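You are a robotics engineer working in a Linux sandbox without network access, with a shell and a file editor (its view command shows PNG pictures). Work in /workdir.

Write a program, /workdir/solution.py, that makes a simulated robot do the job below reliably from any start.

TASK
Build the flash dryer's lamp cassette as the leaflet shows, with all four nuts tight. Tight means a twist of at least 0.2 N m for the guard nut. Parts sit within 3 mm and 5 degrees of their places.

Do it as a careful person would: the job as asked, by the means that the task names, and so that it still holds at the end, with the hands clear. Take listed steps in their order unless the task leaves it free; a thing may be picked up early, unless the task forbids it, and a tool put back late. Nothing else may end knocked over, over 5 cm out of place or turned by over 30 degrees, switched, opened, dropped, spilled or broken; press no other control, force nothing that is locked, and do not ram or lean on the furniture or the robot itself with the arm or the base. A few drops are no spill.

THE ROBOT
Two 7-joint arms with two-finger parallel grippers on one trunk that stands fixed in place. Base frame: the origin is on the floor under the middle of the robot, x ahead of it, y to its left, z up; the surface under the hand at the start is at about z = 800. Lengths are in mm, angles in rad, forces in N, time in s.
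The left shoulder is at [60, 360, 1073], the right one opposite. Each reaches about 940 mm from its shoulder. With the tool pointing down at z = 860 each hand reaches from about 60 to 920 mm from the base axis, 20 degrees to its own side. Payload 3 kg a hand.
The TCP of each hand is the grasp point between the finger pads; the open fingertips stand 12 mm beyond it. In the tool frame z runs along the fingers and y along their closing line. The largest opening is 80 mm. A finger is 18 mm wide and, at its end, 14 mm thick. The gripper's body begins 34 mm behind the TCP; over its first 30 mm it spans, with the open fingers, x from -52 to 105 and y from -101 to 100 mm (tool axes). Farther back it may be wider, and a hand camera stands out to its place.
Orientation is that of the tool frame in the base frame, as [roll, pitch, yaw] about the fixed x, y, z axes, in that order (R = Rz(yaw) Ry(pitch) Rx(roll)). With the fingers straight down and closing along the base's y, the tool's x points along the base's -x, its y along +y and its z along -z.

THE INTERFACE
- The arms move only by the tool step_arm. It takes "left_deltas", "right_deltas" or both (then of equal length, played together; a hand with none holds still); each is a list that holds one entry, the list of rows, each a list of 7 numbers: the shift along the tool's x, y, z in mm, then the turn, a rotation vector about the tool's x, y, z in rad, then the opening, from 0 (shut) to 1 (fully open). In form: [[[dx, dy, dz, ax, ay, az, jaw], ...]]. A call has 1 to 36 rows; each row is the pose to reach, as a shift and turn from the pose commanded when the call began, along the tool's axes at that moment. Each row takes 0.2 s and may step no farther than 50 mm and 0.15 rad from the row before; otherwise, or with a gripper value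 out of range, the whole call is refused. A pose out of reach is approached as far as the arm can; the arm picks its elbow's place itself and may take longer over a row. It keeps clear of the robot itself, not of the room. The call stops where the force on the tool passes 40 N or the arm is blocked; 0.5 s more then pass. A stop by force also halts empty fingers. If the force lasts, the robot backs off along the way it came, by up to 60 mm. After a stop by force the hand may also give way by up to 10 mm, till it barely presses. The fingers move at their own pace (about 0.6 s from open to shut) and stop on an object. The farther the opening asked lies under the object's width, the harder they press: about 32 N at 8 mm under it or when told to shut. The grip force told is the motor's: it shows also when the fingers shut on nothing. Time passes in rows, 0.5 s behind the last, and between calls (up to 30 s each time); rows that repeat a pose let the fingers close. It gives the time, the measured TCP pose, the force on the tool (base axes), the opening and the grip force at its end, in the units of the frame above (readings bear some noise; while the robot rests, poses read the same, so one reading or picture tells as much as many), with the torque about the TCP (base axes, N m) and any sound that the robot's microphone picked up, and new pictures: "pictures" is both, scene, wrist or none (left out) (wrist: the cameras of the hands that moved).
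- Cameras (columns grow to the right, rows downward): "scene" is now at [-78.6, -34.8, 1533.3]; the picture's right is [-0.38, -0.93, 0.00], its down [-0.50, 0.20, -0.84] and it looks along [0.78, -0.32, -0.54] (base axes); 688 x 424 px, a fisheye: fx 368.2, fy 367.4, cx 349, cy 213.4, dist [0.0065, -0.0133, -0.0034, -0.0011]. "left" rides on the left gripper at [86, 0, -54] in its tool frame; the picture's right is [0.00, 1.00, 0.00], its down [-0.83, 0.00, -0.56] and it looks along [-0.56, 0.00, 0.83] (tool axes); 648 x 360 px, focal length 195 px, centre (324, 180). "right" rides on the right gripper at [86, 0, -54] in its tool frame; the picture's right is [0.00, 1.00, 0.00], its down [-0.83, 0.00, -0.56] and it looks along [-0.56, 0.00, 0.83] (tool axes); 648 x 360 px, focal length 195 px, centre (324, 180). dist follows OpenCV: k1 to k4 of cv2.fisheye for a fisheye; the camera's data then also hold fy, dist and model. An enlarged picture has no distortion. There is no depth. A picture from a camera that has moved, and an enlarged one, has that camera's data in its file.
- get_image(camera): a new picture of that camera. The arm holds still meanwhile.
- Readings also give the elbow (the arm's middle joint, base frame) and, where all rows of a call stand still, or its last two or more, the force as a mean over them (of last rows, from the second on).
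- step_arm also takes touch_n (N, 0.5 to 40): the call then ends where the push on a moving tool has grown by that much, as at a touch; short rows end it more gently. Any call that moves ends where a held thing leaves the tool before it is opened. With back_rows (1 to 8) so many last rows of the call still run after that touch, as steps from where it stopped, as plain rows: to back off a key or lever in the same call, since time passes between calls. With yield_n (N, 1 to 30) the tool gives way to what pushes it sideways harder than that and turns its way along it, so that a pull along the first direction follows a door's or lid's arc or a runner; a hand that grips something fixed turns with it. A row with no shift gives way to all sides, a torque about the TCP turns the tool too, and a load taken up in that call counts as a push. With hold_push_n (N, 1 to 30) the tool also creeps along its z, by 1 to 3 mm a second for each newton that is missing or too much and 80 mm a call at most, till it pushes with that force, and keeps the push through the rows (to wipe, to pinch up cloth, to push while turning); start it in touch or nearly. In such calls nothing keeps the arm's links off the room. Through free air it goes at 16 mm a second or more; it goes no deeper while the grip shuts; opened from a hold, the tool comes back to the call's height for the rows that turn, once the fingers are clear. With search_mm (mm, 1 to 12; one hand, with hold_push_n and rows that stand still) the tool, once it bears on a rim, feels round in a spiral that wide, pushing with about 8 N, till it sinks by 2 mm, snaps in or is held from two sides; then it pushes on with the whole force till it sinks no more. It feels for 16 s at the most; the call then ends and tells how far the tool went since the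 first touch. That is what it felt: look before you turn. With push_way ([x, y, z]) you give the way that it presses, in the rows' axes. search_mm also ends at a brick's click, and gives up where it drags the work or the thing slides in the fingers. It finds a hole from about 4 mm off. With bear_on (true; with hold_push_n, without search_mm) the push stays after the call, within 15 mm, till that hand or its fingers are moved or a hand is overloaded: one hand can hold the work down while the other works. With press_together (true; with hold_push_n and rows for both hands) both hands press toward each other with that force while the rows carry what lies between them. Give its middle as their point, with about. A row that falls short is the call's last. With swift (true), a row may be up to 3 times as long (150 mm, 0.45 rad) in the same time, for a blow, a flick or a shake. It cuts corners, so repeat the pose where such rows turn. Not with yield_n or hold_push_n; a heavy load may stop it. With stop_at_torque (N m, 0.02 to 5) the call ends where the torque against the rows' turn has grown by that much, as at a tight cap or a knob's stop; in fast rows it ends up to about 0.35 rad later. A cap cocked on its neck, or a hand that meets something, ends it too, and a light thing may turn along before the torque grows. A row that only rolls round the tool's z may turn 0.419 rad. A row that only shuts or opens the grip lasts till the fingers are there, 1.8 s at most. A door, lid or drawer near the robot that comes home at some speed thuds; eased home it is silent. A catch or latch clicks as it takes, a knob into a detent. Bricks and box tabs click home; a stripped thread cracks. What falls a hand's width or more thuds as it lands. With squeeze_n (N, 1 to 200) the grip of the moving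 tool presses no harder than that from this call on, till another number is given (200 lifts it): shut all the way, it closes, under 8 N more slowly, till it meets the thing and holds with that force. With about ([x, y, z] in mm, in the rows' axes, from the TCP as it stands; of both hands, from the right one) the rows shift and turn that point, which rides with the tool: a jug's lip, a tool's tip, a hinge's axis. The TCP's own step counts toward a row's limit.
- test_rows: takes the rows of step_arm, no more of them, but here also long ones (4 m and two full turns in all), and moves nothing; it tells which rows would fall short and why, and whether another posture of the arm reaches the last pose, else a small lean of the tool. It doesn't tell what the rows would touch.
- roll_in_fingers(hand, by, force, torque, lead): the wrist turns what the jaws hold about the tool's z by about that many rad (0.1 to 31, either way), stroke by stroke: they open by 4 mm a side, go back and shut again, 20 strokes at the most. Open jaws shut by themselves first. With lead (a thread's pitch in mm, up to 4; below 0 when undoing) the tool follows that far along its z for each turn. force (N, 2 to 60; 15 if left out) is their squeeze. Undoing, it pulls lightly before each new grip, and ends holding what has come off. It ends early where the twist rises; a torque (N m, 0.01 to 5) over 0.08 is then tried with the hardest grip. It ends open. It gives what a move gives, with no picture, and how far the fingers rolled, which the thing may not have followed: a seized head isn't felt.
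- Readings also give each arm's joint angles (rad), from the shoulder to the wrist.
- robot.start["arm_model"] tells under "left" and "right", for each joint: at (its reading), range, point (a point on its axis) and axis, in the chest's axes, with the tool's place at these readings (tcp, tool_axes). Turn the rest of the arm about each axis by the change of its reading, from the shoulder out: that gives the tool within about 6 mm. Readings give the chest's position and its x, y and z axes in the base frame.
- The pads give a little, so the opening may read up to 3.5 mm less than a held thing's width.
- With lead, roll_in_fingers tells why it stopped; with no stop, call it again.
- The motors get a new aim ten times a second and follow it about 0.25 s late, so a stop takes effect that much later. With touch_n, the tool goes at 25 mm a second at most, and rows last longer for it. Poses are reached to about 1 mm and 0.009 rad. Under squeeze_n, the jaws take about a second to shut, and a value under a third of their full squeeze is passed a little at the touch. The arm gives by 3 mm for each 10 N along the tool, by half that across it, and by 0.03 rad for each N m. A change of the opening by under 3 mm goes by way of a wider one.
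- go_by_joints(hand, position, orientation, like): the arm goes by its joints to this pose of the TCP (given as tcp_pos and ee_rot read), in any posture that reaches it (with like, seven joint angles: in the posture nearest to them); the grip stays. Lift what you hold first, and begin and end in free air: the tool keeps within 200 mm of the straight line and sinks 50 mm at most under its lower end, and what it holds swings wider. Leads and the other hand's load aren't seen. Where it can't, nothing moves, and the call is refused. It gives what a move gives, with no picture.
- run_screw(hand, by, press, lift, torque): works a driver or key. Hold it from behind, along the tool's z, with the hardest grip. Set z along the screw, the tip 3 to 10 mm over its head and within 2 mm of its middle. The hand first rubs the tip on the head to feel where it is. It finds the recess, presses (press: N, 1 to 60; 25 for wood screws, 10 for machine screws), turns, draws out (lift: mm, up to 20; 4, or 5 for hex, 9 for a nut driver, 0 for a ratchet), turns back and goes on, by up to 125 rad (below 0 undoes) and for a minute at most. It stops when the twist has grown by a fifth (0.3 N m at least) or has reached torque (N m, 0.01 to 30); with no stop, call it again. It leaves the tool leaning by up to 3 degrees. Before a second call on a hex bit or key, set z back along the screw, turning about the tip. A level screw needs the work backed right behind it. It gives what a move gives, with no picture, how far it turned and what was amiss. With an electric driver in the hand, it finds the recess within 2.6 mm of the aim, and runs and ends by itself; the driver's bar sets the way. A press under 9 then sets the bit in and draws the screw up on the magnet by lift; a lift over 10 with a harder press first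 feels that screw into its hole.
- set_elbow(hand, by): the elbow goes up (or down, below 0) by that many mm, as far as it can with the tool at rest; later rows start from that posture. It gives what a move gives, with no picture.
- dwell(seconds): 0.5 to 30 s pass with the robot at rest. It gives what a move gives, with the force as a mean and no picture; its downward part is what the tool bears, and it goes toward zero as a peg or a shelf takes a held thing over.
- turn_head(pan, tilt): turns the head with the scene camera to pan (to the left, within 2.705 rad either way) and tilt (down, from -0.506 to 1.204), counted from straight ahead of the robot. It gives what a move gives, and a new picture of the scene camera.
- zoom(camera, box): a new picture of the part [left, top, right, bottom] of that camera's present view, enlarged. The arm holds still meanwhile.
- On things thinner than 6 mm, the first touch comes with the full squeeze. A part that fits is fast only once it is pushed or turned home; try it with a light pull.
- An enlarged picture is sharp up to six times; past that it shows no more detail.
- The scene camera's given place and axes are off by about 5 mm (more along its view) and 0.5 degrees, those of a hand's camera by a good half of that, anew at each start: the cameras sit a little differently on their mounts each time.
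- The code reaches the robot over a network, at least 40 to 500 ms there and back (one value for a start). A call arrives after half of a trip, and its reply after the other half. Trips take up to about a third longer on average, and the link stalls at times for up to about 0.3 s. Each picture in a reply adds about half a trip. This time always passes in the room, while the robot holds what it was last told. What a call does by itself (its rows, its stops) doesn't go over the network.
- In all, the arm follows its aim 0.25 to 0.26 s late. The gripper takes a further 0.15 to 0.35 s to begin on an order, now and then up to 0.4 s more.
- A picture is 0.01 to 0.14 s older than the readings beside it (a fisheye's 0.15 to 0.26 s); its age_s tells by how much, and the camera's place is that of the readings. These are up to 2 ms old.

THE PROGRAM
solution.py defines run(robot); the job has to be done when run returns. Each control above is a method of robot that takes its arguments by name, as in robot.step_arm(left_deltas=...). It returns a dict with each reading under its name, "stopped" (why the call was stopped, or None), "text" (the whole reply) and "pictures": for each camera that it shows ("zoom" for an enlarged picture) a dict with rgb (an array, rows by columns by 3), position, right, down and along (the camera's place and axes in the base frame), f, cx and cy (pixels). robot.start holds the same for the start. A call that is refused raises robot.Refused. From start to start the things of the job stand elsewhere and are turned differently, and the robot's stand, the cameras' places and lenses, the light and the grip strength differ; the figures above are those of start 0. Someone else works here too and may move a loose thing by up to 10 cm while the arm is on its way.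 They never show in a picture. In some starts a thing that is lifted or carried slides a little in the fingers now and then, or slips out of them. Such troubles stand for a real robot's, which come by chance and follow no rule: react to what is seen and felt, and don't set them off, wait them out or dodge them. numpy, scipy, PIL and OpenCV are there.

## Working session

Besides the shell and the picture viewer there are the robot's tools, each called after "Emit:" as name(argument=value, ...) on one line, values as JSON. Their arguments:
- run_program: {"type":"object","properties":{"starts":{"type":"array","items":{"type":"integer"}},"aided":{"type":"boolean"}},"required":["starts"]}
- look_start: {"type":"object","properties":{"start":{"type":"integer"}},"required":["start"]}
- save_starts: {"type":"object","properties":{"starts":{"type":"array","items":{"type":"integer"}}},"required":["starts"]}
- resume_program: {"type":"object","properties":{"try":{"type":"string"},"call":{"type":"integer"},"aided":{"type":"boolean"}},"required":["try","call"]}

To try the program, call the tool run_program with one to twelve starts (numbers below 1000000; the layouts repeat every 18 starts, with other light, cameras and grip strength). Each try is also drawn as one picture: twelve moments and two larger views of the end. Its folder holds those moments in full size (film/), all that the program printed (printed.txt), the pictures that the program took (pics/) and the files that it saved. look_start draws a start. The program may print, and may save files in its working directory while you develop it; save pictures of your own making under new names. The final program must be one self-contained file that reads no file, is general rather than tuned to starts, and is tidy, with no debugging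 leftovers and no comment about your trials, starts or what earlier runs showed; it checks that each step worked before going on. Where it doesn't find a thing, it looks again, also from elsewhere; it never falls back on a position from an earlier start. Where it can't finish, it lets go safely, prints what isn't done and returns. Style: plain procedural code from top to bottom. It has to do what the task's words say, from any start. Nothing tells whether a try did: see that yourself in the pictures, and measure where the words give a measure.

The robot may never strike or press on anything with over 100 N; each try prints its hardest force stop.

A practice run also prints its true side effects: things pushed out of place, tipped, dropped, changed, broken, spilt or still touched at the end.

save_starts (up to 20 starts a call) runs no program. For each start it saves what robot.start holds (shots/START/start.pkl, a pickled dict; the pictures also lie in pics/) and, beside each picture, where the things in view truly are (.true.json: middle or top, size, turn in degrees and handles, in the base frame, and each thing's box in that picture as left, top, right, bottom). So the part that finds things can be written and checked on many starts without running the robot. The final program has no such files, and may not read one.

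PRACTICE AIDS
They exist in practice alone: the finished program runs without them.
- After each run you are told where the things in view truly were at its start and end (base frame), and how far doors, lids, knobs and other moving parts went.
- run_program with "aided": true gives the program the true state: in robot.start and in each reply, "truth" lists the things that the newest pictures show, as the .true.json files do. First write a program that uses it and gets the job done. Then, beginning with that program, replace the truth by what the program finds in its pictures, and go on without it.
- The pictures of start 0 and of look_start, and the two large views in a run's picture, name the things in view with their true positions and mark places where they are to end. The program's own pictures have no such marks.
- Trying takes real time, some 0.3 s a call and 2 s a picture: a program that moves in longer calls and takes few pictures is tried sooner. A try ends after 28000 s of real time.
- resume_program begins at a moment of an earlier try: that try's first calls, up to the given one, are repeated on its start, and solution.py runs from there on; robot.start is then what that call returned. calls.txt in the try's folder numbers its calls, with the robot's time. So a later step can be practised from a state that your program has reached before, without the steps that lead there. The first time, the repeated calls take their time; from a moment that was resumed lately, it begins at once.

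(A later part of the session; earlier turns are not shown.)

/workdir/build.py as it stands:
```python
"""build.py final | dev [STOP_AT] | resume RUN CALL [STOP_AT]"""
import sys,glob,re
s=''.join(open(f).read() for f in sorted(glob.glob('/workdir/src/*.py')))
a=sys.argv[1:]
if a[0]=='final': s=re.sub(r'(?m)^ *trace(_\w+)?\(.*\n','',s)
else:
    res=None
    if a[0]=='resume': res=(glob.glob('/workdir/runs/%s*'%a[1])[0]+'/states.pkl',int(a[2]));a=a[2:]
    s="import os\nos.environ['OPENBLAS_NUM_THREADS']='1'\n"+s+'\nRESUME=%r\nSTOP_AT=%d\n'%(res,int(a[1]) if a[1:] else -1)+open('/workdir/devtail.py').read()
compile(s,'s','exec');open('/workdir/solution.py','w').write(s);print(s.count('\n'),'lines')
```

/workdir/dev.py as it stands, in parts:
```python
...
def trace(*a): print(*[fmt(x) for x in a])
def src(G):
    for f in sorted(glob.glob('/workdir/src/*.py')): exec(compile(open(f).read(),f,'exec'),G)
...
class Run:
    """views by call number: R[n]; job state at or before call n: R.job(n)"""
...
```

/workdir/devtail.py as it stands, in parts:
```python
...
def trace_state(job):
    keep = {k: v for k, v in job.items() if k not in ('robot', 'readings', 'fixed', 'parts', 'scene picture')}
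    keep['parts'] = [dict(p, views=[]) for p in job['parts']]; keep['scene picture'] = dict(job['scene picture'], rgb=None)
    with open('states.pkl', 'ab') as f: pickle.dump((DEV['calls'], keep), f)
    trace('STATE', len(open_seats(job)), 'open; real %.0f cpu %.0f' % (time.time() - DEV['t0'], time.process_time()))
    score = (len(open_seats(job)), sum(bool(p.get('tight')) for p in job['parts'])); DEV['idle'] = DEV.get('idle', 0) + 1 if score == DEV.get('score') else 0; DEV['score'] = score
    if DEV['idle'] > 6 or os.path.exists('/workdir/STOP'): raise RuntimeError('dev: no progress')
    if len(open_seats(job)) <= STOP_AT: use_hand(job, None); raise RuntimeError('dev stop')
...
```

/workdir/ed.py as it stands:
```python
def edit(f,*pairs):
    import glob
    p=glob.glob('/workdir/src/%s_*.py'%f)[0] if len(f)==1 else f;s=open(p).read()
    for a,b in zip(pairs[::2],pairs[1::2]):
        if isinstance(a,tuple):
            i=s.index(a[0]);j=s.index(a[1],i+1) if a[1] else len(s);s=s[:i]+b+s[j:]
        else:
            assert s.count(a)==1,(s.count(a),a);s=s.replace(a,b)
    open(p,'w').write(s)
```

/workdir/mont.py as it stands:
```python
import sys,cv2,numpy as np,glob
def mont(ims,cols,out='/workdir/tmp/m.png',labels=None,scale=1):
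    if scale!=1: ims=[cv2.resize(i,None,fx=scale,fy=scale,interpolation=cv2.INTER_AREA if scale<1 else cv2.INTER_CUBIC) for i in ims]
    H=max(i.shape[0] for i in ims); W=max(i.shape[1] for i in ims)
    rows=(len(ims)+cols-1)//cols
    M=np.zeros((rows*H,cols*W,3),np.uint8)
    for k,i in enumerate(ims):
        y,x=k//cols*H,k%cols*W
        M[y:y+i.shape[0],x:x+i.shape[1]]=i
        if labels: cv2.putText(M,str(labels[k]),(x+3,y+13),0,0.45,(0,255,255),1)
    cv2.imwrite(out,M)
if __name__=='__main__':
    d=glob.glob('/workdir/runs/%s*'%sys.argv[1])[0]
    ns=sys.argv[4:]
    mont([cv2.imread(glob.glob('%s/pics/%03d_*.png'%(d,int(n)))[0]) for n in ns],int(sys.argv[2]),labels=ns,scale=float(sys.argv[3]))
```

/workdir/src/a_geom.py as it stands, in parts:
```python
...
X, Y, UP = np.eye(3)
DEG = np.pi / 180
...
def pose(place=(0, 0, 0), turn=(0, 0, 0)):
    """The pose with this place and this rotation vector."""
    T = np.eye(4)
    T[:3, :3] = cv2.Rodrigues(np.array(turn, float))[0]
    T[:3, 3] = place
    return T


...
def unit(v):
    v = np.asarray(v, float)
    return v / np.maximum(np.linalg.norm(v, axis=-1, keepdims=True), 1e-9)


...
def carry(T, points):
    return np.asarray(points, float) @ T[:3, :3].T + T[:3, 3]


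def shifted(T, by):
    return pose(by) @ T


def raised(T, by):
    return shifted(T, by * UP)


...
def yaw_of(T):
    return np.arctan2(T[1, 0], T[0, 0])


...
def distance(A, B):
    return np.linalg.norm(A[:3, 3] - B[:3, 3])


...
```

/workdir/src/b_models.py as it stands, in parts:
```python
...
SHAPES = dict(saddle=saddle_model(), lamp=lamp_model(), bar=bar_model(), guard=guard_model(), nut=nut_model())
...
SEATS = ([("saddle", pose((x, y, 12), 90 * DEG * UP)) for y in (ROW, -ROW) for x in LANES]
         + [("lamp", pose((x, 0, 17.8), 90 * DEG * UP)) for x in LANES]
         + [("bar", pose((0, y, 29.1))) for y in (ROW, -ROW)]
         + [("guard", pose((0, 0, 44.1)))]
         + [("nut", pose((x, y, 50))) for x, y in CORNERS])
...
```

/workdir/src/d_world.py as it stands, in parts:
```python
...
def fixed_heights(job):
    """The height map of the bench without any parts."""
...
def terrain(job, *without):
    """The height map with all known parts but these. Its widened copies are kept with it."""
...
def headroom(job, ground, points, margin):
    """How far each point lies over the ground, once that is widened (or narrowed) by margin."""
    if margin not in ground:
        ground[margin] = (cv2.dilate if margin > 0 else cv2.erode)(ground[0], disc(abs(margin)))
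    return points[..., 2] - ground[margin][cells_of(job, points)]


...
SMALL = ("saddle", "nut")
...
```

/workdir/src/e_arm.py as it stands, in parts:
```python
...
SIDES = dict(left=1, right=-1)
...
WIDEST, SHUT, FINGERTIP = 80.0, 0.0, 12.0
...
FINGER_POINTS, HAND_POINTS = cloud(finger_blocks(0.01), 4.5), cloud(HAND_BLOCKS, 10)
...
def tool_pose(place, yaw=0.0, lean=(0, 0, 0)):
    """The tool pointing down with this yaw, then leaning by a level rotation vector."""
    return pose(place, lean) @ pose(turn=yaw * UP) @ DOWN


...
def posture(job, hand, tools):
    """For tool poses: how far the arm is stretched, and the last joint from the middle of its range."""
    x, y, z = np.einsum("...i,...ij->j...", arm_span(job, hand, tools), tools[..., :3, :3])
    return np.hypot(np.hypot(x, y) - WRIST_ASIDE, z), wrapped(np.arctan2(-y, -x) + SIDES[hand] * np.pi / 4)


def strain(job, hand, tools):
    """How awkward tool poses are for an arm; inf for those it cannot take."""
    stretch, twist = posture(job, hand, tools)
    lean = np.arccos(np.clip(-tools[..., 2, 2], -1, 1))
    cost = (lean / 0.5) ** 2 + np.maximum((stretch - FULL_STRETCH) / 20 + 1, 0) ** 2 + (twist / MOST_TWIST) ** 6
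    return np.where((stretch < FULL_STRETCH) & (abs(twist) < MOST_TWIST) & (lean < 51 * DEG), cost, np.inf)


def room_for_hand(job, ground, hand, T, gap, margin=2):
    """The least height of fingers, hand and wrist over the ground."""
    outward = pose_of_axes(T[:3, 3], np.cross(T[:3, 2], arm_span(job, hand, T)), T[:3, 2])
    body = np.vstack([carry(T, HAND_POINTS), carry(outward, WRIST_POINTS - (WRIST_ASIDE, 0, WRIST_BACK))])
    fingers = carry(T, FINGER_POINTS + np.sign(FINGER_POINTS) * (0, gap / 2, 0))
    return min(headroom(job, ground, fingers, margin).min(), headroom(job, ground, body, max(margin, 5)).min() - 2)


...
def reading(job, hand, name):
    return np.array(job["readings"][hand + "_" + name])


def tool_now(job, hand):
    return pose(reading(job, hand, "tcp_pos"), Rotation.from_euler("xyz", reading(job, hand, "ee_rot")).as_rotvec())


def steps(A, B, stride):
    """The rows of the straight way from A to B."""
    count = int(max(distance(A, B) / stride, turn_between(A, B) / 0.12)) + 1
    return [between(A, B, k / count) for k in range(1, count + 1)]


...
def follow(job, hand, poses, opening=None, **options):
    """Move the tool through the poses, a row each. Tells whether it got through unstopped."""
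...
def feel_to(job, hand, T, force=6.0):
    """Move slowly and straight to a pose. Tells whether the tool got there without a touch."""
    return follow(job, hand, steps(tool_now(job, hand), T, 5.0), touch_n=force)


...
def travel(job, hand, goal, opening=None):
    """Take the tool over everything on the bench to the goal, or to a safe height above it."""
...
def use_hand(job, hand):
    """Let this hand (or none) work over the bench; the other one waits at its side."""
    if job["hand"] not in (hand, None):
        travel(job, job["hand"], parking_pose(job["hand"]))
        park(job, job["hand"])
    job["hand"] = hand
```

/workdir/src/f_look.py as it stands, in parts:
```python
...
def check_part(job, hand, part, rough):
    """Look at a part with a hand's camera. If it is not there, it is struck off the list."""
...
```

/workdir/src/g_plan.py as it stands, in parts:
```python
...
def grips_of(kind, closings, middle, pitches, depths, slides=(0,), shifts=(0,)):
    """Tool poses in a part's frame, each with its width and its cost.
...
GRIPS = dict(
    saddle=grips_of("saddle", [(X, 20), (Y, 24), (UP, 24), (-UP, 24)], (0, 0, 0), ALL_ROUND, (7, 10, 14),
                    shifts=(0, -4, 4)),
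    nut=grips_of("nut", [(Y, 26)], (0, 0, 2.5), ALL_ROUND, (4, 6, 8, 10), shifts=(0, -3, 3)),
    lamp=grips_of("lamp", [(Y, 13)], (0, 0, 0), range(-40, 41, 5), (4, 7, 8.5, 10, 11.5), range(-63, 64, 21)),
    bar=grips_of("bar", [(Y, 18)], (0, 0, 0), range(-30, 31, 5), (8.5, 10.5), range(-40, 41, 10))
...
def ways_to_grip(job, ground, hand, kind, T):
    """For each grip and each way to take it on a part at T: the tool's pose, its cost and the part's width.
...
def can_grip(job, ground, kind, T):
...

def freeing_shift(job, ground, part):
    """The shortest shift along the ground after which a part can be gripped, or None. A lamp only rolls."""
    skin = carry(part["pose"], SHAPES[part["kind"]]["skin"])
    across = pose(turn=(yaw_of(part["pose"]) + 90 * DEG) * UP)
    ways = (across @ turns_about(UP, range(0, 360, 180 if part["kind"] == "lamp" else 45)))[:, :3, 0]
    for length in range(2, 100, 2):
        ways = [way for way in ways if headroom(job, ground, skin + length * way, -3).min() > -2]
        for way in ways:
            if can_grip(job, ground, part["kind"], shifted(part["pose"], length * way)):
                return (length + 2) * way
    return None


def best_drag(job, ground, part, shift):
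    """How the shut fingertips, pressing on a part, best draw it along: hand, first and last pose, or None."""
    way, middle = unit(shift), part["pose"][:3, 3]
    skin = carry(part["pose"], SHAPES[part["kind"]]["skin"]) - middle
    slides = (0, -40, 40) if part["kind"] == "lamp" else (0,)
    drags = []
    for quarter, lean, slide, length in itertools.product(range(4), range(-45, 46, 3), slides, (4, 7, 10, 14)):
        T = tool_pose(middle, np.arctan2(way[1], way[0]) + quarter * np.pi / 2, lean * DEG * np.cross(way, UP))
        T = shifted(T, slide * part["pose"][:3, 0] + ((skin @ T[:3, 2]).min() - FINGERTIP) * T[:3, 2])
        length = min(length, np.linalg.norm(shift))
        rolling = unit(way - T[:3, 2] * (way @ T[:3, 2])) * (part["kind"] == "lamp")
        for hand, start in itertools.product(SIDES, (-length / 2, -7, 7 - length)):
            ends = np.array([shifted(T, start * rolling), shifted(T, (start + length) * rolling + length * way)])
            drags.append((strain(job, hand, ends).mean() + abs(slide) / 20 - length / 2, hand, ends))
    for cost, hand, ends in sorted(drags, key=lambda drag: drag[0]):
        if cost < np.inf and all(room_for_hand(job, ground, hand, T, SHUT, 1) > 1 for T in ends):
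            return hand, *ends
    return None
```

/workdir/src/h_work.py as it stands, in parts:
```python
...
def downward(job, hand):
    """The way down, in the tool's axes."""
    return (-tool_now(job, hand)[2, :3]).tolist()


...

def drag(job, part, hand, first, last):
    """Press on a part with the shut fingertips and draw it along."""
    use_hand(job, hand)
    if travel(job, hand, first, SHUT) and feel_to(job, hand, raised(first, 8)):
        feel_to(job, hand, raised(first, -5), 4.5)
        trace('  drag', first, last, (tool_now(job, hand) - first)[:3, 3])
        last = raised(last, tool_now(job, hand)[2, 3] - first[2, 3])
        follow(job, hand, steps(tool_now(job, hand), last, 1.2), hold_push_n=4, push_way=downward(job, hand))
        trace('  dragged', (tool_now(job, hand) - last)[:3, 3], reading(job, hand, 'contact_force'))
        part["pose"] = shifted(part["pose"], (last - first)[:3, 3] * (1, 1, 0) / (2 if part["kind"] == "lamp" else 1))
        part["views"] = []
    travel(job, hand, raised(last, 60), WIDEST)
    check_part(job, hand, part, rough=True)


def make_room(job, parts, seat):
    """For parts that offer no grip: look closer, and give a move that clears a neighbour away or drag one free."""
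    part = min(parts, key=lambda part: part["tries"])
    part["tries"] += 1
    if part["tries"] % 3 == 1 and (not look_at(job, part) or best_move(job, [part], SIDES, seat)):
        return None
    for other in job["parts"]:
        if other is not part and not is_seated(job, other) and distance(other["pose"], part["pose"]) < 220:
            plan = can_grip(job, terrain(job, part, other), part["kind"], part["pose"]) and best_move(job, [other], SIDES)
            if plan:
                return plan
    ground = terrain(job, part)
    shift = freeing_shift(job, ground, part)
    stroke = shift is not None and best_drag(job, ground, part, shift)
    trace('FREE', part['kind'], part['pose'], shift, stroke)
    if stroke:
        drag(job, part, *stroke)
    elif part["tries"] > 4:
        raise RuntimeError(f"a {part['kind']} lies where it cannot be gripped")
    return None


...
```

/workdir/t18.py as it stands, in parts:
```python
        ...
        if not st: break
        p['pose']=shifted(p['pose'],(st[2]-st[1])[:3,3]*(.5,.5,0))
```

View /workdir/tmp/m.png

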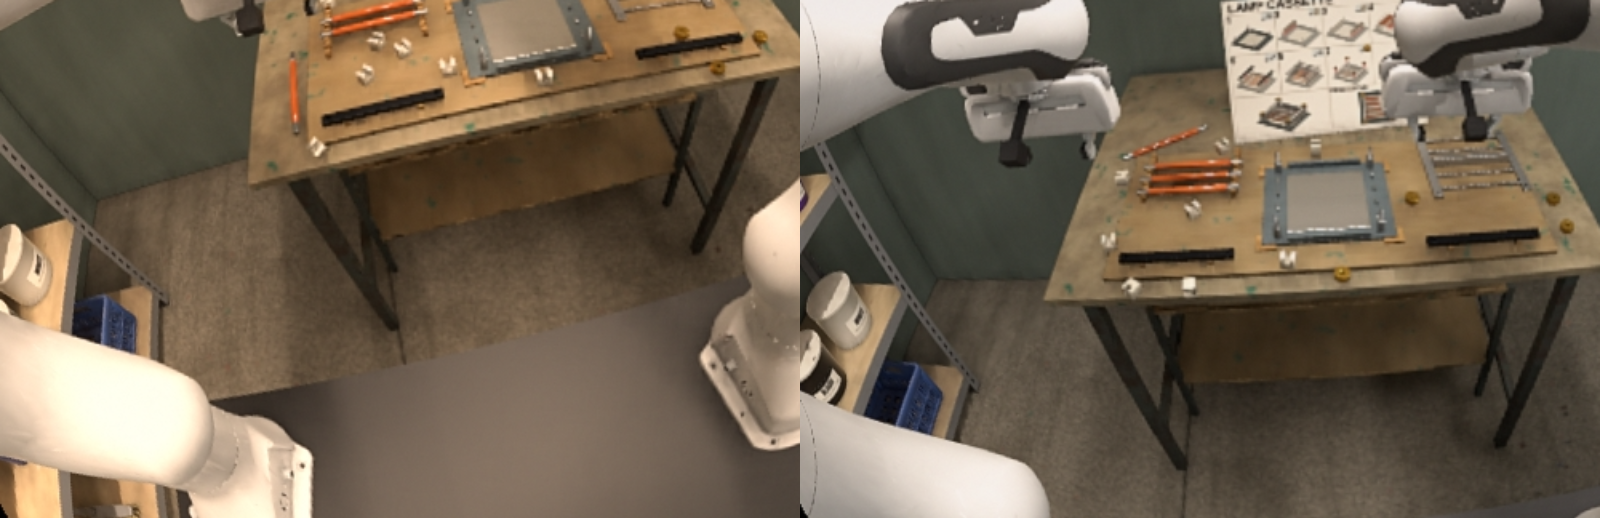

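```bash
cd /workdir && python3 - <<'E'
from ed import edit
edit('g','''    lamp=grips_of("lamp", [(Y, 13)], (0, 0, 0), range(-40, 41, 5), (4, 7, 8.5, 10, 11.5), range(-63, 64, 21)),
''','''    lamp=grips_of("lamp", [(Y, 13)], (0, 0, 0), range(-40, 41, 5), (4, 7, 8.5, 10, 11.5), range(-66, 67, 22))
    + grips_of("lamp", [(Y, 10)], (0, 0, 0), range(-40, 41, 5), (4, 7, 8.5, 10, 11.5), (-89, 89)),
''')
E
python3 t18.py
```

```text
4 <867.0 -98.0 806.4 y91.0 t0.0> None 0.20
    None False 3.75
10 <867.0 266.0 806.4 y91.0 t0.0> (left <865.5 332.0 814.9 y91.0 t177.5> <-66.0 0.0 8.5 y180.0 t180.0> 27.00 True 6.77) 0.25
12 <957.0 309.0 806.4 y-60.0 t0.0> (left <909.4 386.6 817.5 y117.8 t164.0> <-87.6 0.0 27.0 y180.0 t170.0> 16.00 False 23.63) 0.30
15 <895.0 257.0 806.4 y95.0 t0.0> (left <892.5 256.8 817.6 y95.0 t167.5> <-0.0 0.0 11.5 y180.0 t180.0> 27.00 True 4.49) 0.23
16 <950.0 244.0 806.4 y109.0 t0.0> None 0.16
    (-11.35 -3.91 0.00) (left <942.8 241.5 823.8 y19.0 t141.0> <922.6 234.6 816.2 y19.0 t141.0>) 1.43
16 <939.9 240.5 806.4 y109.0 t0.0> (left <908.0 325.8 817.5 y106.8 t164.0> <-87.6 0.0 27.0 y180.0 t170.0> 16.00 False 20.91) 0.22
14 <840.0 50.0 818.4 y-80.0 t0.0> (left <834.7 72.3 828.3 y99.3 t171.0> <-21.9 0.0 11.9 y180.0 t175.0> 27.00 True 3.45) 0.23
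17 <836.0 103.0 818.4 y101.0 t0.0> (left <831.3 125.3 826.9 y100.8 t174.4> <-21.9 0.0 10.4 y180.0 t175.0> 27.00 True 2.09) 0.24
8 <838.0 -84.0 818.4 y87.0 t0.0> (right <836.7 -84.8 828.3 y-92.3 t171.0> <0.0 0.0 10.0 y180.0 t175.0> 27.00 True 3.29) 0.24
```

```bash
cd /workdir && cat > t19.py <<'E'
from dev import *
src(globals());G=globals()
base=Run(G,'016_start10').job(999)
c=(547,-180)
job=dict(base,bench=pose((c[0]+128,c[1],820)),leaflet=shifted(base['leaflet'],(c[0]+128-675,c[1]+80-30,0)));job['fixed']=fixed_heights(job)
trace(job['leaflet'])
job['parts']=[dict(kind=k,pose=job['bench']@T,tries=0) for k,T in SEATS[:11]]
g=terrain(job)
for x in range(877,900,3):
    T=pose((x,-98,806.4),91*DEG*UP)
    tools,costs,widths=ways_to_grip(job,g,'right','lamp',T)
    st=strain(job,'right',tools);res=[]
    for k,j in zip(*np.where(np.isfinite(st)&(tools[...,2,1]**2<.1))):
        t=tools[k,j];gap=widths[k,j]+6
        body=carry(t,HAND_POINTS);f=carry(t,FINGER_POINTS+np.sign(FINGER_POINTS)*(0,gap/2,0))
        a=headroom(job,g,f,2).min()-GRIPS['lamp'][k]['room'];b=headroom(job,g,body,5).min()-3
        res.append((min(a,b),a,b,k,j,t,posture(job,'right',t)[0],GRIPS['lamp'][k]['family']))
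    res.sort(key=lambda r:-r[0]);trace(x,np.isfinite(costs).sum(),len(res))
    for r in res[:2]: trace('   ',*r)
    for r in [r for r in res if r[1]>0][:2]: trace('   f',*r)
E
python3 t19.py
```

```text
<943.3 -182.7 802.9 y-3.4 t29.6>
877 17 1312
    -2.49 1.83 -2.49 537 140 <876.6 -188.0 817.7 y-88.1 t168.8> 712.83 (7 89)
    -2.49 1.83 -2.49 556 148 <876.6 -188.0 817.7 y91.9 t168.8> 712.83 (9 -89)
   f -2.49 1.83 -2.49 537 140 <876.6 -188.0 817.7 y-88.1 t168.8> 712.83 (7 89)
   f -2.49 1.83 -2.49 556 148 <876.6 -188.0 817.7 y91.9 t168.8> 712.83 (9 -89)
880 0 1104
    -5.14 1.64 -5.14 546 149 <879.1 -187.0 817.6 y91.0 t167.5> 710.83 (8 -89)
    -5.14 1.64 -5.14 547 139 <879.1 -187.0 817.6 y-89.0 t167.5> 710.83 (8 89)
   f -5.14 1.64 -5.14 546 149 <879.1 -187.0 817.6 y91.0 t167.5> 710.83 (8 -89)
   f -5.14 1.64 -5.14 547 139 <879.1 -187.0 817.6 y-89.0 t167.5> 710.83 (8 89)
883 0 883
    -5.14 1.64 -5.14 546 149 <882.1 -187.0 817.6 y91.0 t167.5> 713.75 (8 -89)
    -5.14 1.64 -5.14 547 139 <882.1 -187.0 817.6 y-89.0 t167.5> 713.75 (8 89)
   f -5.14 1.64 -5.14 546 149 <882.1 -187.0 817.6 y91.0 t167.5> 713.75 (8 -89)
   f -5.14 1.64 -5.14 547 139 <882.1 -187.0 817.6 y-89.0 t167.5> 713.75 (8 89)
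886 0 706
    -7.18 0.88 -7.18 537 139 <885.1 -188.0 817.6 y-87.9 t166.6> 713.82 (7 89)
    -7.18 0.88 -7.18 556 149 <885.1 -188.0 817.6 y92.1 t166.6> 713.82 (9 -89)
   f -7.18 0.88 -7.18 537 139 <885.1 -188.0 817.6 y-87.9 t166.6> 713.82 (7 89)
   f -7.18 0.88 -7.18 556 149 <885.1 -188.0 817.6 y92.1 t166.6> 713.82 (9 -89)
889 2 522
    -9.89 0.69 -9.89 546 150 <887.6 -187.0 817.5 y91.0 t165.0> 712.04 (8 -89)
    -9.89 0.69 -9.89 547 138 <887.6 -187.0 817.5 y-89.0 t165.0> 712.04 (8 89)
   f -9.89 0.69 -9.89 546 150 <887.6 -187.0 817.5 y91.0 t165.0> 712.04 (8 -89)
   f -9.89 0.69 -9.89 547 138 <887.6 -187.0 817.5 y-89.0 t165.0> 712.04 (8 89)
892 8 357
    -4.88 0.69 -4.88 546 150 <890.6 -187.0 817.5 y91.0 t165.0> 714.95 (8 -89)
    -4.88 0.69 -4.88 547 138 <890.6 -187.0 817.5 y-89.0 t165.0> 714.95 (8 89)
   f -4.88 0.69 -4.88 546 150 <890.6 -187.0 817.5 y91.0 t165.0> 714.95 (8 -89)
   f -4.88 0.69 -4.88 547 138 <890.6 -187.0 817.5 y-89.0 t165.0> 714.95 (8 89)
895 2 214
    -0.99 -0.99 -0.20 557 137 <893.1 -186.0 817.3 y-90.5 t161.8> 714.20 (9 89)
    -1.31 -0.24 -1.31 546 151 <893.1 -187.0 817.4 y91.0 t162.5> 710.68 (8 -89)
898 2 108
    -6.58 -0.24 -6.58 546 151 <896.1 -187.0 817.4 y91.0 t162.5> 713.59 (8 -89)
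    -6.58 -0.24 -6.58 547 137 <896.1 -187.0 817.4 y-89.0 t162.5> 713.59 (8 89)
```

```bash
cd /workdir && python3 - <<'E'
from ed import edit
edit('g',('def freeing_shift',None),'''def freeing_shift(job, ground, part):
    """The first leg of the shortest way, along a part and then across it, to where it can be gripped, or None."""
    kind, T = part["kind"], part["pose"]
    skin = carry(T, SHAPES[kind]["skin"])
    along, across = pose(turn=yaw_of(T) * UP)[:3, :2].T
    legs = itertools.product(range(-140, 141, 20), range(-60, 61, 3))
    for a, b in sorted(legs, key=lambda leg: abs(leg[0]) / 2 + abs(leg[1]))[1:]:
        way = np.vstack([np.linspace(0, a * along, 8), a * along + np.linspace(0, b * across, 8)])
        if (headroom(job, ground, skin + way[:, None], -3).min() > -2
                and all(can_grip(job, ground, kind, shifted(T, way[-1] + miss * across)) for miss in (-1.5, 1.5))):
            return a * along if a else b * across
    return None


def best_drag(job, ground, part, shift):
    """How the shut fingertips best draw a part along: hand, first and last pose and the part's shift, or None.

    A lamp that rolls goes half as far as the fingertips, and no farther than these are wide.
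    """
    way, middle = unit(shift), part["pose"][:3, 3]
    skin = carry(part["pose"], SHAPES[part["kind"]]["skin"]) - middle
    rolls = part["kind"] == "lamp" and abs(way @ part["pose"][:3, 0]) < 0.5
    lengths = np.unique(np.minimum((4, 7, 10, 14) if rolls else (20, 40, 70), np.linalg.norm(shift)))
    leans = [angle * DEG * axis for angle in range(-45, 46, 3) for axis in (way, np.cross(way, UP))]
    slides = (0,) if part["kind"] in SMALL else (0, -40, 40)
    drags = []
    for quarter, lean, slide, length in itertools.product(range(4), leans, slides, lengths):
        T = tool_pose(middle, np.arctan2(way[1], way[0]) + quarter * np.pi / 2, lean)
        T = shifted(T, slide * part["pose"][:3, 0] + ((skin @ T[:3, 2]).min() - FINGERTIP) * T[:3, 2])
        rolled = rolls * length * unit(way - T[:3, 2] * (way @ T[:3, 2]))
        ends = np.array([shifted(T, -rolled / 2), shifted(T, rolled / 2 + length * way)])
        for hand in SIDES:
            if part["kind"] in SMALL or abs(T[:3, 2] @ part["pose"][:3, 0]) < 0.02:
                drags.append((strain(job, hand, ends).mean() + abs(slide) / 20 - length / 2, hand, ends, length))
    for cost, hand, ends, length in sorted(drags, key=lambda drag: drag[0]):
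        if cost < np.inf and all(room_for_hand(job, ground, hand, T, SHUT, 1) > 1 for T in (ends[0], *steps(*ends, 8))):
            return hand, *ends, length * way
    return None
''')
edit('h',('def drag','def make_room'),'''def drag(job, part, hand, first, last, shift):
    """Press on a part with the shut fingertips and draw it along."""
    use_hand(job, hand)
    if travel(job, hand, first, SHUT) and feel_to(job, hand, raised(first, 8)):
        feel_to(job, hand, raised(first, -5), 4.5)
        trace('  drag', first, last, (tool_now(job, hand) - first)[:3, 3])
        last = raised(last, tool_now(job, hand)[2, 3] - first[2, 3])
        follow(job, hand, steps(tool_now(job, hand), last, distance(first, last) / 20),
               hold_push_n=4, push_way=downward(job, hand))
        trace('  dragged', (tool_now(job, hand) - last)[:3, 3], reading(job, hand, 'contact_force'))
        part.update(pose=shifted(part["pose"], shift), views=[])
    travel(job, hand, raised(last, 60), WIDEST)
    check_part(job, hand, part, rough=True)


''')
edit('t18.py',"(st[2]-st[1])[:3,3]*(.5,.5,0)","st[3]")
E
python3 t18.py
```

```text
4 <867.0 -98.0 806.4 y91.0 t0.0> None 0.17
    (2.09 -119.98 -0.00) (right <861.4 -98.1 823.8 y1.0 t162.0> <862.6 -168.1 823.8 y1.0 t162.0> (1.22 -69.99 -0.00)) 18.36
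4 <868.2 -168.0 806.4 y91.0 t0.0> None 0.18
    (1.05 -59.99 -0.00) (right <864.4 -168.1 824.3 y-179.0 t168.0> <865.5 -228.0 824.3 y-179.0 t168.0> (1.05 -59.99 -0.00)) 7.74
4 <869.3 -228.0 806.4 y91.0 t0.0> None 0.19
    (9.00 0.16 -0.00) (right <861.1 -228.1 823.3 y-179.0 t168.0> <878.9 -227.8 825.2 y-179.0 t168.0> (9.00 0.16 -0.00)) 1.35
4 <878.3 -227.8 806.4 y91.0 t0.0> (right <877.3 -315.9 817.6 y-90.1 t166.6> <-88.7 0.0 3.7 y180.0 t175.0> 16.00 False 20.25) 0.59
10 <867.0 266.0 806.4 y91.0 t0.0> (left <865.5 332.0 814.9 y91.0 t177.5> <-66.0 0.0 8.5 y180.0 t180.0> 27.00 True 6.77) 0.22
12 <957.0 309.0 806.4 y-60.0 t0.0> (left <909.4 386.6 817.5 y117.8 t164.0> <-87.6 0.0 27.0 y180.0 t170.0> 16.00 False 23.63) 0.22
15 <895.0 257.0 806.4 y95.0 t0.0> (left <892.5 256.8 817.6 y95.0 t167.5> <-0.0 0.0 11.5 y180.0 t180.0> 27.00 True 4.49) 0.20
16 <950.0 244.0 806.4 y109.0 t0.0> None 0.15
    (-11.35 -3.91 0.00) (left <942.8 241.5 823.8 y19.0 t141.0> <926.0 235.7 817.5 y19.0 t141.0> (-9.46 -3.26 0.00)) 1.13
16 <940.5 240.7 806.4 y109.0 t0.0> (left <908.6 326.0 817.5 y106.8 t164.0> <-87.6 0.0 27.0 y180.0 t170.0> 16.00 False 20.97) 0.20
14 <840.0 50.0 818.4 y-80.0 t0.0> (left <834.7 72.3 828.3 y99.3 t171.0> <-21.9 0.0 11.9 y180.0 t175.0> 27.00 True 3.45) 0.21
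17 <836.0 103.0 818.4 y101.0 t0.0> (left <831.3 125.3 826.9 y100.8 t174.4> <-21.9 0.0 10.4 y180.0 t175.0> 27.00 True 2.09) 0.21
8 <838.0 -84.0 818.4 y87.0 t0.0> (right <836.7 -84.8 828.3 y-92.3 t171.0> <0.0 0.0 10.0 y180.0 t175.0> 27.00 True 3.29) 0.22
```

```bash
cd /workdir && sed -i "s/DEV\['idle'\] > 6/DEV['idle'] > 8/" devtail.py && python3 build.py dev
```

```text
1894 lines
```

Emit:
run_program(starts=[0,3,6,4,12,16,10,2], aided=true)

```text
start 0: the program ran to its end; ended at 2446 s after 1274 calls; force stops 0; side effects: none; picture: runs/017_start0/film.png
truly, at the start (base frame, mm): lamp saddle middle [613.0, 317.0, 824.0], turned 0.0 degrees; lamp saddle middle [877.0, 242.0, 812.0], turned -93.0 degrees; lamp saddle middle [519.0, -24.0, 824.0], turned -120.0 degrees; lamp saddle middle [851.0, -9.0, 824.0], turned 154.0 degrees; lamp saddle middle [522.0, 82.0, 824.0], turned 53.0 degrees; lamp saddle middle [684.0, 380.0, 812.0], turned -10.0 degrees; lamp saddle middle [887.0, 296.0, 812.0], turned -88.0 degrees; lamp saddle middle [758.0, 376.0, 812.0], turned 96.0 degrees; quartz lamp middle [716.0, 230.0, 829.0], turned -90.0 degrees; quartz lamp middle [754.0, 230.0, 829.0], turned -90.0 degrees; quartz lamp middle [792.0, 230.0, 829.0], turned -90.0 degrees; quartz lamp middle [774.0, 103.0, 818.0], turned 180.0 degrees; keeper bar middle [547.0, 230.0, 825.0], turned -90.0 degrees; keeper bar middle [547.0, -290.0, 825.0], turned -90.0 degrees; lamp guard middle [745.0, -290.0, 822.0], turned -90.0 degrees; guard nut middle [866.0, -134.0, 811.0], turned -68.0 degrees
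truly, at the end (base frame, mm): lamp saddle middle [733.0, 56.0, 832.0], turned 90.0 degrees; lamp saddle middle [619.0, 56.0, 832.0], turned 90.0 degrees; lamp saddle middle [733.0, -120.0, 832.0], turned -90.0 degrees; lamp saddle middle [657.0, -120.0, 832.0], turned 90.0 degrees; lamp saddle middle [695.0, 56.0, 832.0], turned 90.0 degrees; lamp saddle middle [657.0, 56.0, 832.0], turned 90.0 degrees; lamp saddle middle [619.0, -120.0, 832.0], turned -90.0 degrees; lamp saddle middle [695.0, -120.0, 832.0], turned 90.0 degrees; quartz lamp middle [734.0, -33.0, 838.0], turned -90.0 degrees; quartz lamp middle [696.0, -33.0, 838.0], turned -90.0 degrees; quartz lamp middle [658.0, -33.0, 838.0], turned -90.0 degrees; quartz lamp middle [620.0, -33.0, 838.0], turned 90.0 degrees; keeper bar middle [675.0, 56.0, 849.0], turned 0.0 degrees; keeper bar middle [676.0, -120.0, 849.0], turned 0.0 degrees; lamp guard middle [677.0, -32.0, 864.0], turned -90.0 degrees; guard nut middle [588.0, 56.0, 870.0], turned -78.0 degrees
a nut slipped out of the fingers
a nut slipped out of the fingers
stopped: dev: no progress

start 3: the simulator could not run this start; take another

start 6: the simulator could not run this start; take another

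start 4: the program ran to its end; ended at 902 s after 392 calls; force stops 0; side effects: none; picture: runs/017_start4/film.png
truly, at the start (base frame, mm): lamp saddle middle [602.0, -35.0, 824.0], turned -177.0 degrees; lamp saddle middle [905.0, 91.0, 812.0], turned -59.0 degrees; lamp saddle middle [871.0, 171.0, 812.0], turned 150.0 degrees; lamp saddle middle [627.0, 103.0, 824.0], turned 40.0 degrees; lamp saddle middle [502.0, 191.0, 818.0], turned 123.0 degrees; lamp saddle middle [536.0, -179.0, 824.0], turned 179.0 degrees; lamp saddle middle [705.0, 78.0, 824.0], turned -123.0 degrees; lamp saddle middle [670.0, 34.0, 824.0], turned -155.0 degrees; quartz lamp middle [652.0, 236.0, 807.0], turned 3.0 degrees; quartz lamp middle [754.0, 80.0, 829.0], turned -90.0 degrees; quartz lamp middle [792.0, 80.0, 829.0], turned -90.0 degrees; quartz lamp middle [867.0, -98.0, 806.0], turned 91.0 degrees; keeper bar middle [547.0, 80.0, 825.0], turned -90.0 degrees; keeper bar middle [547.0, -440.0, 825.0], turned -90.0 degrees; lamp guard middle [745.0, -440.0, 822.0], turned -90.0 degrees; guard nut middle [583.0, -438.0, 820.0], turned -1.0 degrees
truly, at the end (base frame, mm): lamp saddle middle [618.0, -93.0, 832.0], turned 91.0 degrees; lamp saddle middle [617.0, -269.0, 832.0], turned -90.0 degrees; lamp saddle middle [656.0, -269.0, 832.0], turned 90.0 degrees; lamp saddle middle [694.0, -93.0, 832.0], turned -90.0 degrees; lamp saddle middle [694.0, -269.0, 832.0], turned 90.0 degrees; lamp saddle middle [731.0, -93.0, 832.0], turned 90.0 degrees; lamp saddle middle [731.0, -269.0, 832.0], turned 90.0 degrees; lamp saddle middle [656.0, -93.0, 832.0], turned 90.0 degrees; quartz lamp middle [656.0, -181.0, 838.0], turned -90.0 degrees;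 quartz lamp middle [731.0, -180.0, 838.0], turned -90.0 degrees; quartz lamp middle [694.0, -181.0, 838.0], turned -90.0 degrees; quartz lamp middle [898.0, -187.0, 807.0], turned 91.0 degrees; keeper bar middle [547.0, 80.0, 825.0], turned -90.0 degrees; keeper bar middle [547.0, -440.0, 825.0], turned -90.0 degrees; lamp guard middle [745.0, -440.0, 822.0], turned -90.0 degrees; guard nut middle [499.0, -472.0, 808.0], turned -73.0 degrees
a lamp slipped out of the fingers
stopped: dev: no progress

start 12: the simulator could not run this start; take another

start 16: the program ran to its end; ended at 2271 s after 1253 calls; force stops 0; side effects: none; picture: runs/017_start16/film.png
truly, at the start (base frame, mm): lamp saddle middle [594.0, 334.0, 812.0], turned -157.0 degrees; lamp saddle middle [634.0, 217.0, 824.0], turned 26.0 degrees; lamp saddle middle [521.0, -119.0, 824.0], turned 153.0 degrees; lamp saddle middle [678.0, 290.0, 824.0], turned 109.0 degrees; lamp saddle middle [670.0, 350.0, 812.0], turned 99.0 degrees; lamp saddle middle [852.0, -5.0, 824.0], turned 76.0 degrees; lamp saddle middle [730.0, 332.0, 812.0], turned 70.0 degrees; lamp saddle middle [881.0, 55.0, 810.0], turned -132.0 degrees; quartz lamp middle [716.0, 180.0, 829.0], turned -90.0 degrees; quartz lamp middle [754.0, 180.0, 829.0], turned -90.0 degrees; quartz lamp middle [950.0, 244.0, 806.0], turned 109.0 degrees; quartz lamp middle [830.0, 180.0, 829.0], turned -90.0 degrees; keeper bar middle [547.0, 180.0, 825.0], turned -90.0 degrees; keeper bar middle [547.0, -340.0, 825.0], turned -90.0 degrees; lamp guard middle [745.0, -340.0, 822.0], turned -90.0 degrees; guard nut middle [497.0, 21.0, 808.0], turned 28.0 degrees
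truly, at the end (base frame, mm): lamp saddle middle [656.0, -169.0, 832.0], turned 90.0 degrees; lamp saddle middle [733.0, 7.0, 832.0], turned 90.0 degrees; lamp saddle middle [619.0, 7.0, 832.0], turned -90.0 degrees; lamp saddle middle [657.0, 7.0, 832.0], turned 90.0 degrees; lamp saddle middle [695.0, 7.0, 832.0], turned 90.0 degrees; lamp saddle middle [694.0, -169.0, 832.0], turned 90.0 degrees; lamp saddle middle [732.0, -169.0, 832.0], turned 90.0 degrees; lamp saddle middle [618.0, -169.0, 832.0], turned -90.0 degrees; quartz lamp middle [733.0, -82.0, 838.0], turned -90.0 degrees; quartz lamp middle [695.0, -82.0, 838.0], turned -90.0 degrees; quartz lamp middle [619.0, -81.0, 838.0], turned 90.0 degrees; quartz lamp middle [657.0, -82.0, 838.0], turned -90.0 degrees; keeper bar middle [675.0, 7.0, 849.0], turned 0.0 degrees; keeper bar middle [675.0, -169.0, 849.0], turned -180.0 degrees; lamp guard middle [675.0, -82.0, 864.0], turned -90.0 degrees; guard nut middle [587.0, -169.0, 876.0], turned -128.0 degrees
stopped: dev: no progress

start 10: the simulator could not run this start; take another

start 2: the program ran to its end; ended at 2921 s after 1485 calls; force stops 0; side effects: none; picture: runs/017_start2/film.png
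truly, at the start (base frame, mm): lamp saddle middle [689.0, 246.0, 824.0], turned -67.0 degrees; lamp saddle middle [637.0, 223.0, 824.0], turned -45.0 degrees; lamp saddle middle [616.0, 329.0, 812.0], turned -112.0 degrees; lamp saddle middle [678.0, 161.0, 824.0], turned 115.0 degrees; lamp saddle middle [876.0, 9.0, 824.0], turned 129.0 degrees; lamp saddle middle [585.0, 21.0, 824.0], turned -15.0 degrees; lamp saddle middle [583.0, -21.0, 824.0], turned -167.0 degrees; quartz lamp middle [766.0, 180.0, 829.0], turned -90.0 degrees; quartz lamp middle [810.0, 304.0, 818.0], turned -177.0 degrees; quartz lamp middle [842.0, 180.0, 829.0], turned -90.0 degrees; quartz lamp middle [880.0, 180.0, 829.0], turned -90.0 degrees; keeper bar middle [597.0, 180.0, 825.0], turned -90.0 degrees; keeper bar middle [597.0, -340.0, 825.0], turned -90.0 degrees; lamp guard middle [860.0, -416.0, 822.0], turned -95.0 degrees; guard nut middle [585.0, -128.0, 820.0], turned 20.0 degrees; guard nut middle [543.0, -238.0, 812.0], turned 90.0 degrees
truly, at the end (base frame, mm): lamp saddle middle [782.0, 9.0, 832.0], turned -90.0 degrees; lamp saddle middle [706.0, 9.0, 832.0], turned 90.0 degrees; lamp saddle middle [744.0, -167.0, 832.0], turned -90.0 degrees; lamp saddle middle [744.0, 9.0, 832.0], turned 90.0 degrees; lamp saddle middle [782.0, -167.0, 832.0], turned -90.0 degrees; lamp saddle middle [668.0, 9.0, 832.0], turned -90.0 degrees; quartz lamp middle [782.0, -79.0, 838.0], turned -90.0 degrees; quartz lamp middle [669.0, -79.0, 838.0], turned 90.0 degrees; quartz lamp middle [744.0, -79.0, 838.0], turned -90.0 degrees; quartz lamp middle [707.0, -79.0, 838.0], turned -90.0 degrees; keeper bar middle [726.0, 9.0, 849.0], turned 0.0 degrees; keeper bar middle [726.0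, -167.0, 849.0], turned -180.0 degrees; lamp guard middle [726.0, -78.0, 864.0], turned -90.0 degrees; guard nut middle [814.0, 9.0, 876.0], turned -22.0 degrees; guard nut middle [638.0, 9.0, 870.0], turned 150.0 degrees; guard nut middle [637.0, -167.0, 876.0], turned 67.0 degrees
stopped: dev: no progress
```

```bash
cd /workdir && free -m && ls runs | grep 017 && df -h . | tail -1 && du -sh runs && dmesg 2>/dev/null | tail -5; for s in 3 6 12 10; do ls runs/017_start$s 2>/dev/null | head; done; grep -n "STATE\|TIGHTEN" runs/017_start0/log.txt | tail -32
```

```text
               total        used        free      shared  buff/cache   available
Mem:            3984         305        3730          13         144        3679
Swap:              0           0           0
017_start0
017_start10
017_start12
017_start16
017_start2
017_start3
017_start4
017_start6
/dev/vda        252G  2.8G   79G   4% /
1.4G	runs
log.txt
pics
printed.txt
solution.py
states.pkl
views.pkl
log.txt
pics
printed.txt
solution.py
states.pkl
views.pkl
log.txt
pics
printed.txt
solution.py
states.pkl
views.pkl
log.txt
pics
printed.txt
solution.py
states.pkl
views.pkl
526:368 821 STATE 7 open; real 2150 cpu 134
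552:387 863 STATE 6 open; real 2194 cpu 135
577:406 900 STATE 5 open; real 2233 cpu 136
586:415 910 STATE 5 open; real 2249 cpu 137
617:436 954 STATE 4 open; real 2291 cpu 139
624:445 962 STATE 4 open; real 2307 cpu 140
654:468 1010 STATE 3 open; real 2362 cpu 142
671:479 1039 STATE 3 open; real 2382 cpu 143
677:488 1045 STATE 3 open; real 2398 cpu 144
706:510 1090 STATE 2 open; real 2457 cpu 145
722:519 1109 STATE 2 open; real 2474 cpu 146
728:528 1115 STATE 2 open; real 2492 cpu 147
757:550 1159 STATE 1 open; real 2556 cpu 149
786:572 1203 STATE 0 open; real 2616 cpu 150
787:572 1203 TIGHTEN right <585.1 57.1 882.3 y50.0 t180.0> 5.06
813:650 1366 STATE 0 open; real 2823 cpu 151
814:650 1366 TIGHTEN right <585.5 56.9 876.4 y50.0 t180.0> 5.06
847:728 1497 STATE 0 open; real 2999 cpu 152
848:728 1497 TIGHTEN right <586.4 57.4 876.2 y50.0 t180.0> 5.06
881:806 1628 STATE 0 open; real 3182 cpu 152
882:806 1628 TIGHTEN right <586.7 57.1 876.2 y50.0 t180.0> 5.06
915:884 1762 STATE 0 open; real 3354 cpu 153
916:884 1762 TIGHTEN right <587.3 57.2 876.2 y50.0 t180.0> 5.06
949:962 1895 STATE 0 open; real 3522 cpu 153
950:962 1895 TIGHTEN right <588.0 56.6 876.2 y50.0 t180.0> 5.06
983:1040 2030 STATE 0 open; real 3695 cpu 154
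984:1040 2030 TIGHTEN right <588.3 56.5 876.2 y50.0 t180.0> 5.06
1017:1118 2168 STATE 0 open; real 3857 cpu 154
1018:1118 2168 TIGHTEN right <588.4 56.7 876.2 y50.0 t180.0> 5.06
1051:1196 2306 STATE 0 open; real 4051 cpu 155
1052:1196 2306 TIGHTEN right <588.3 56.5 876.2 y50.0 t180.0> 5.06
1085:1274 2446 STATE 0 open; real 4223 cpu 155
```

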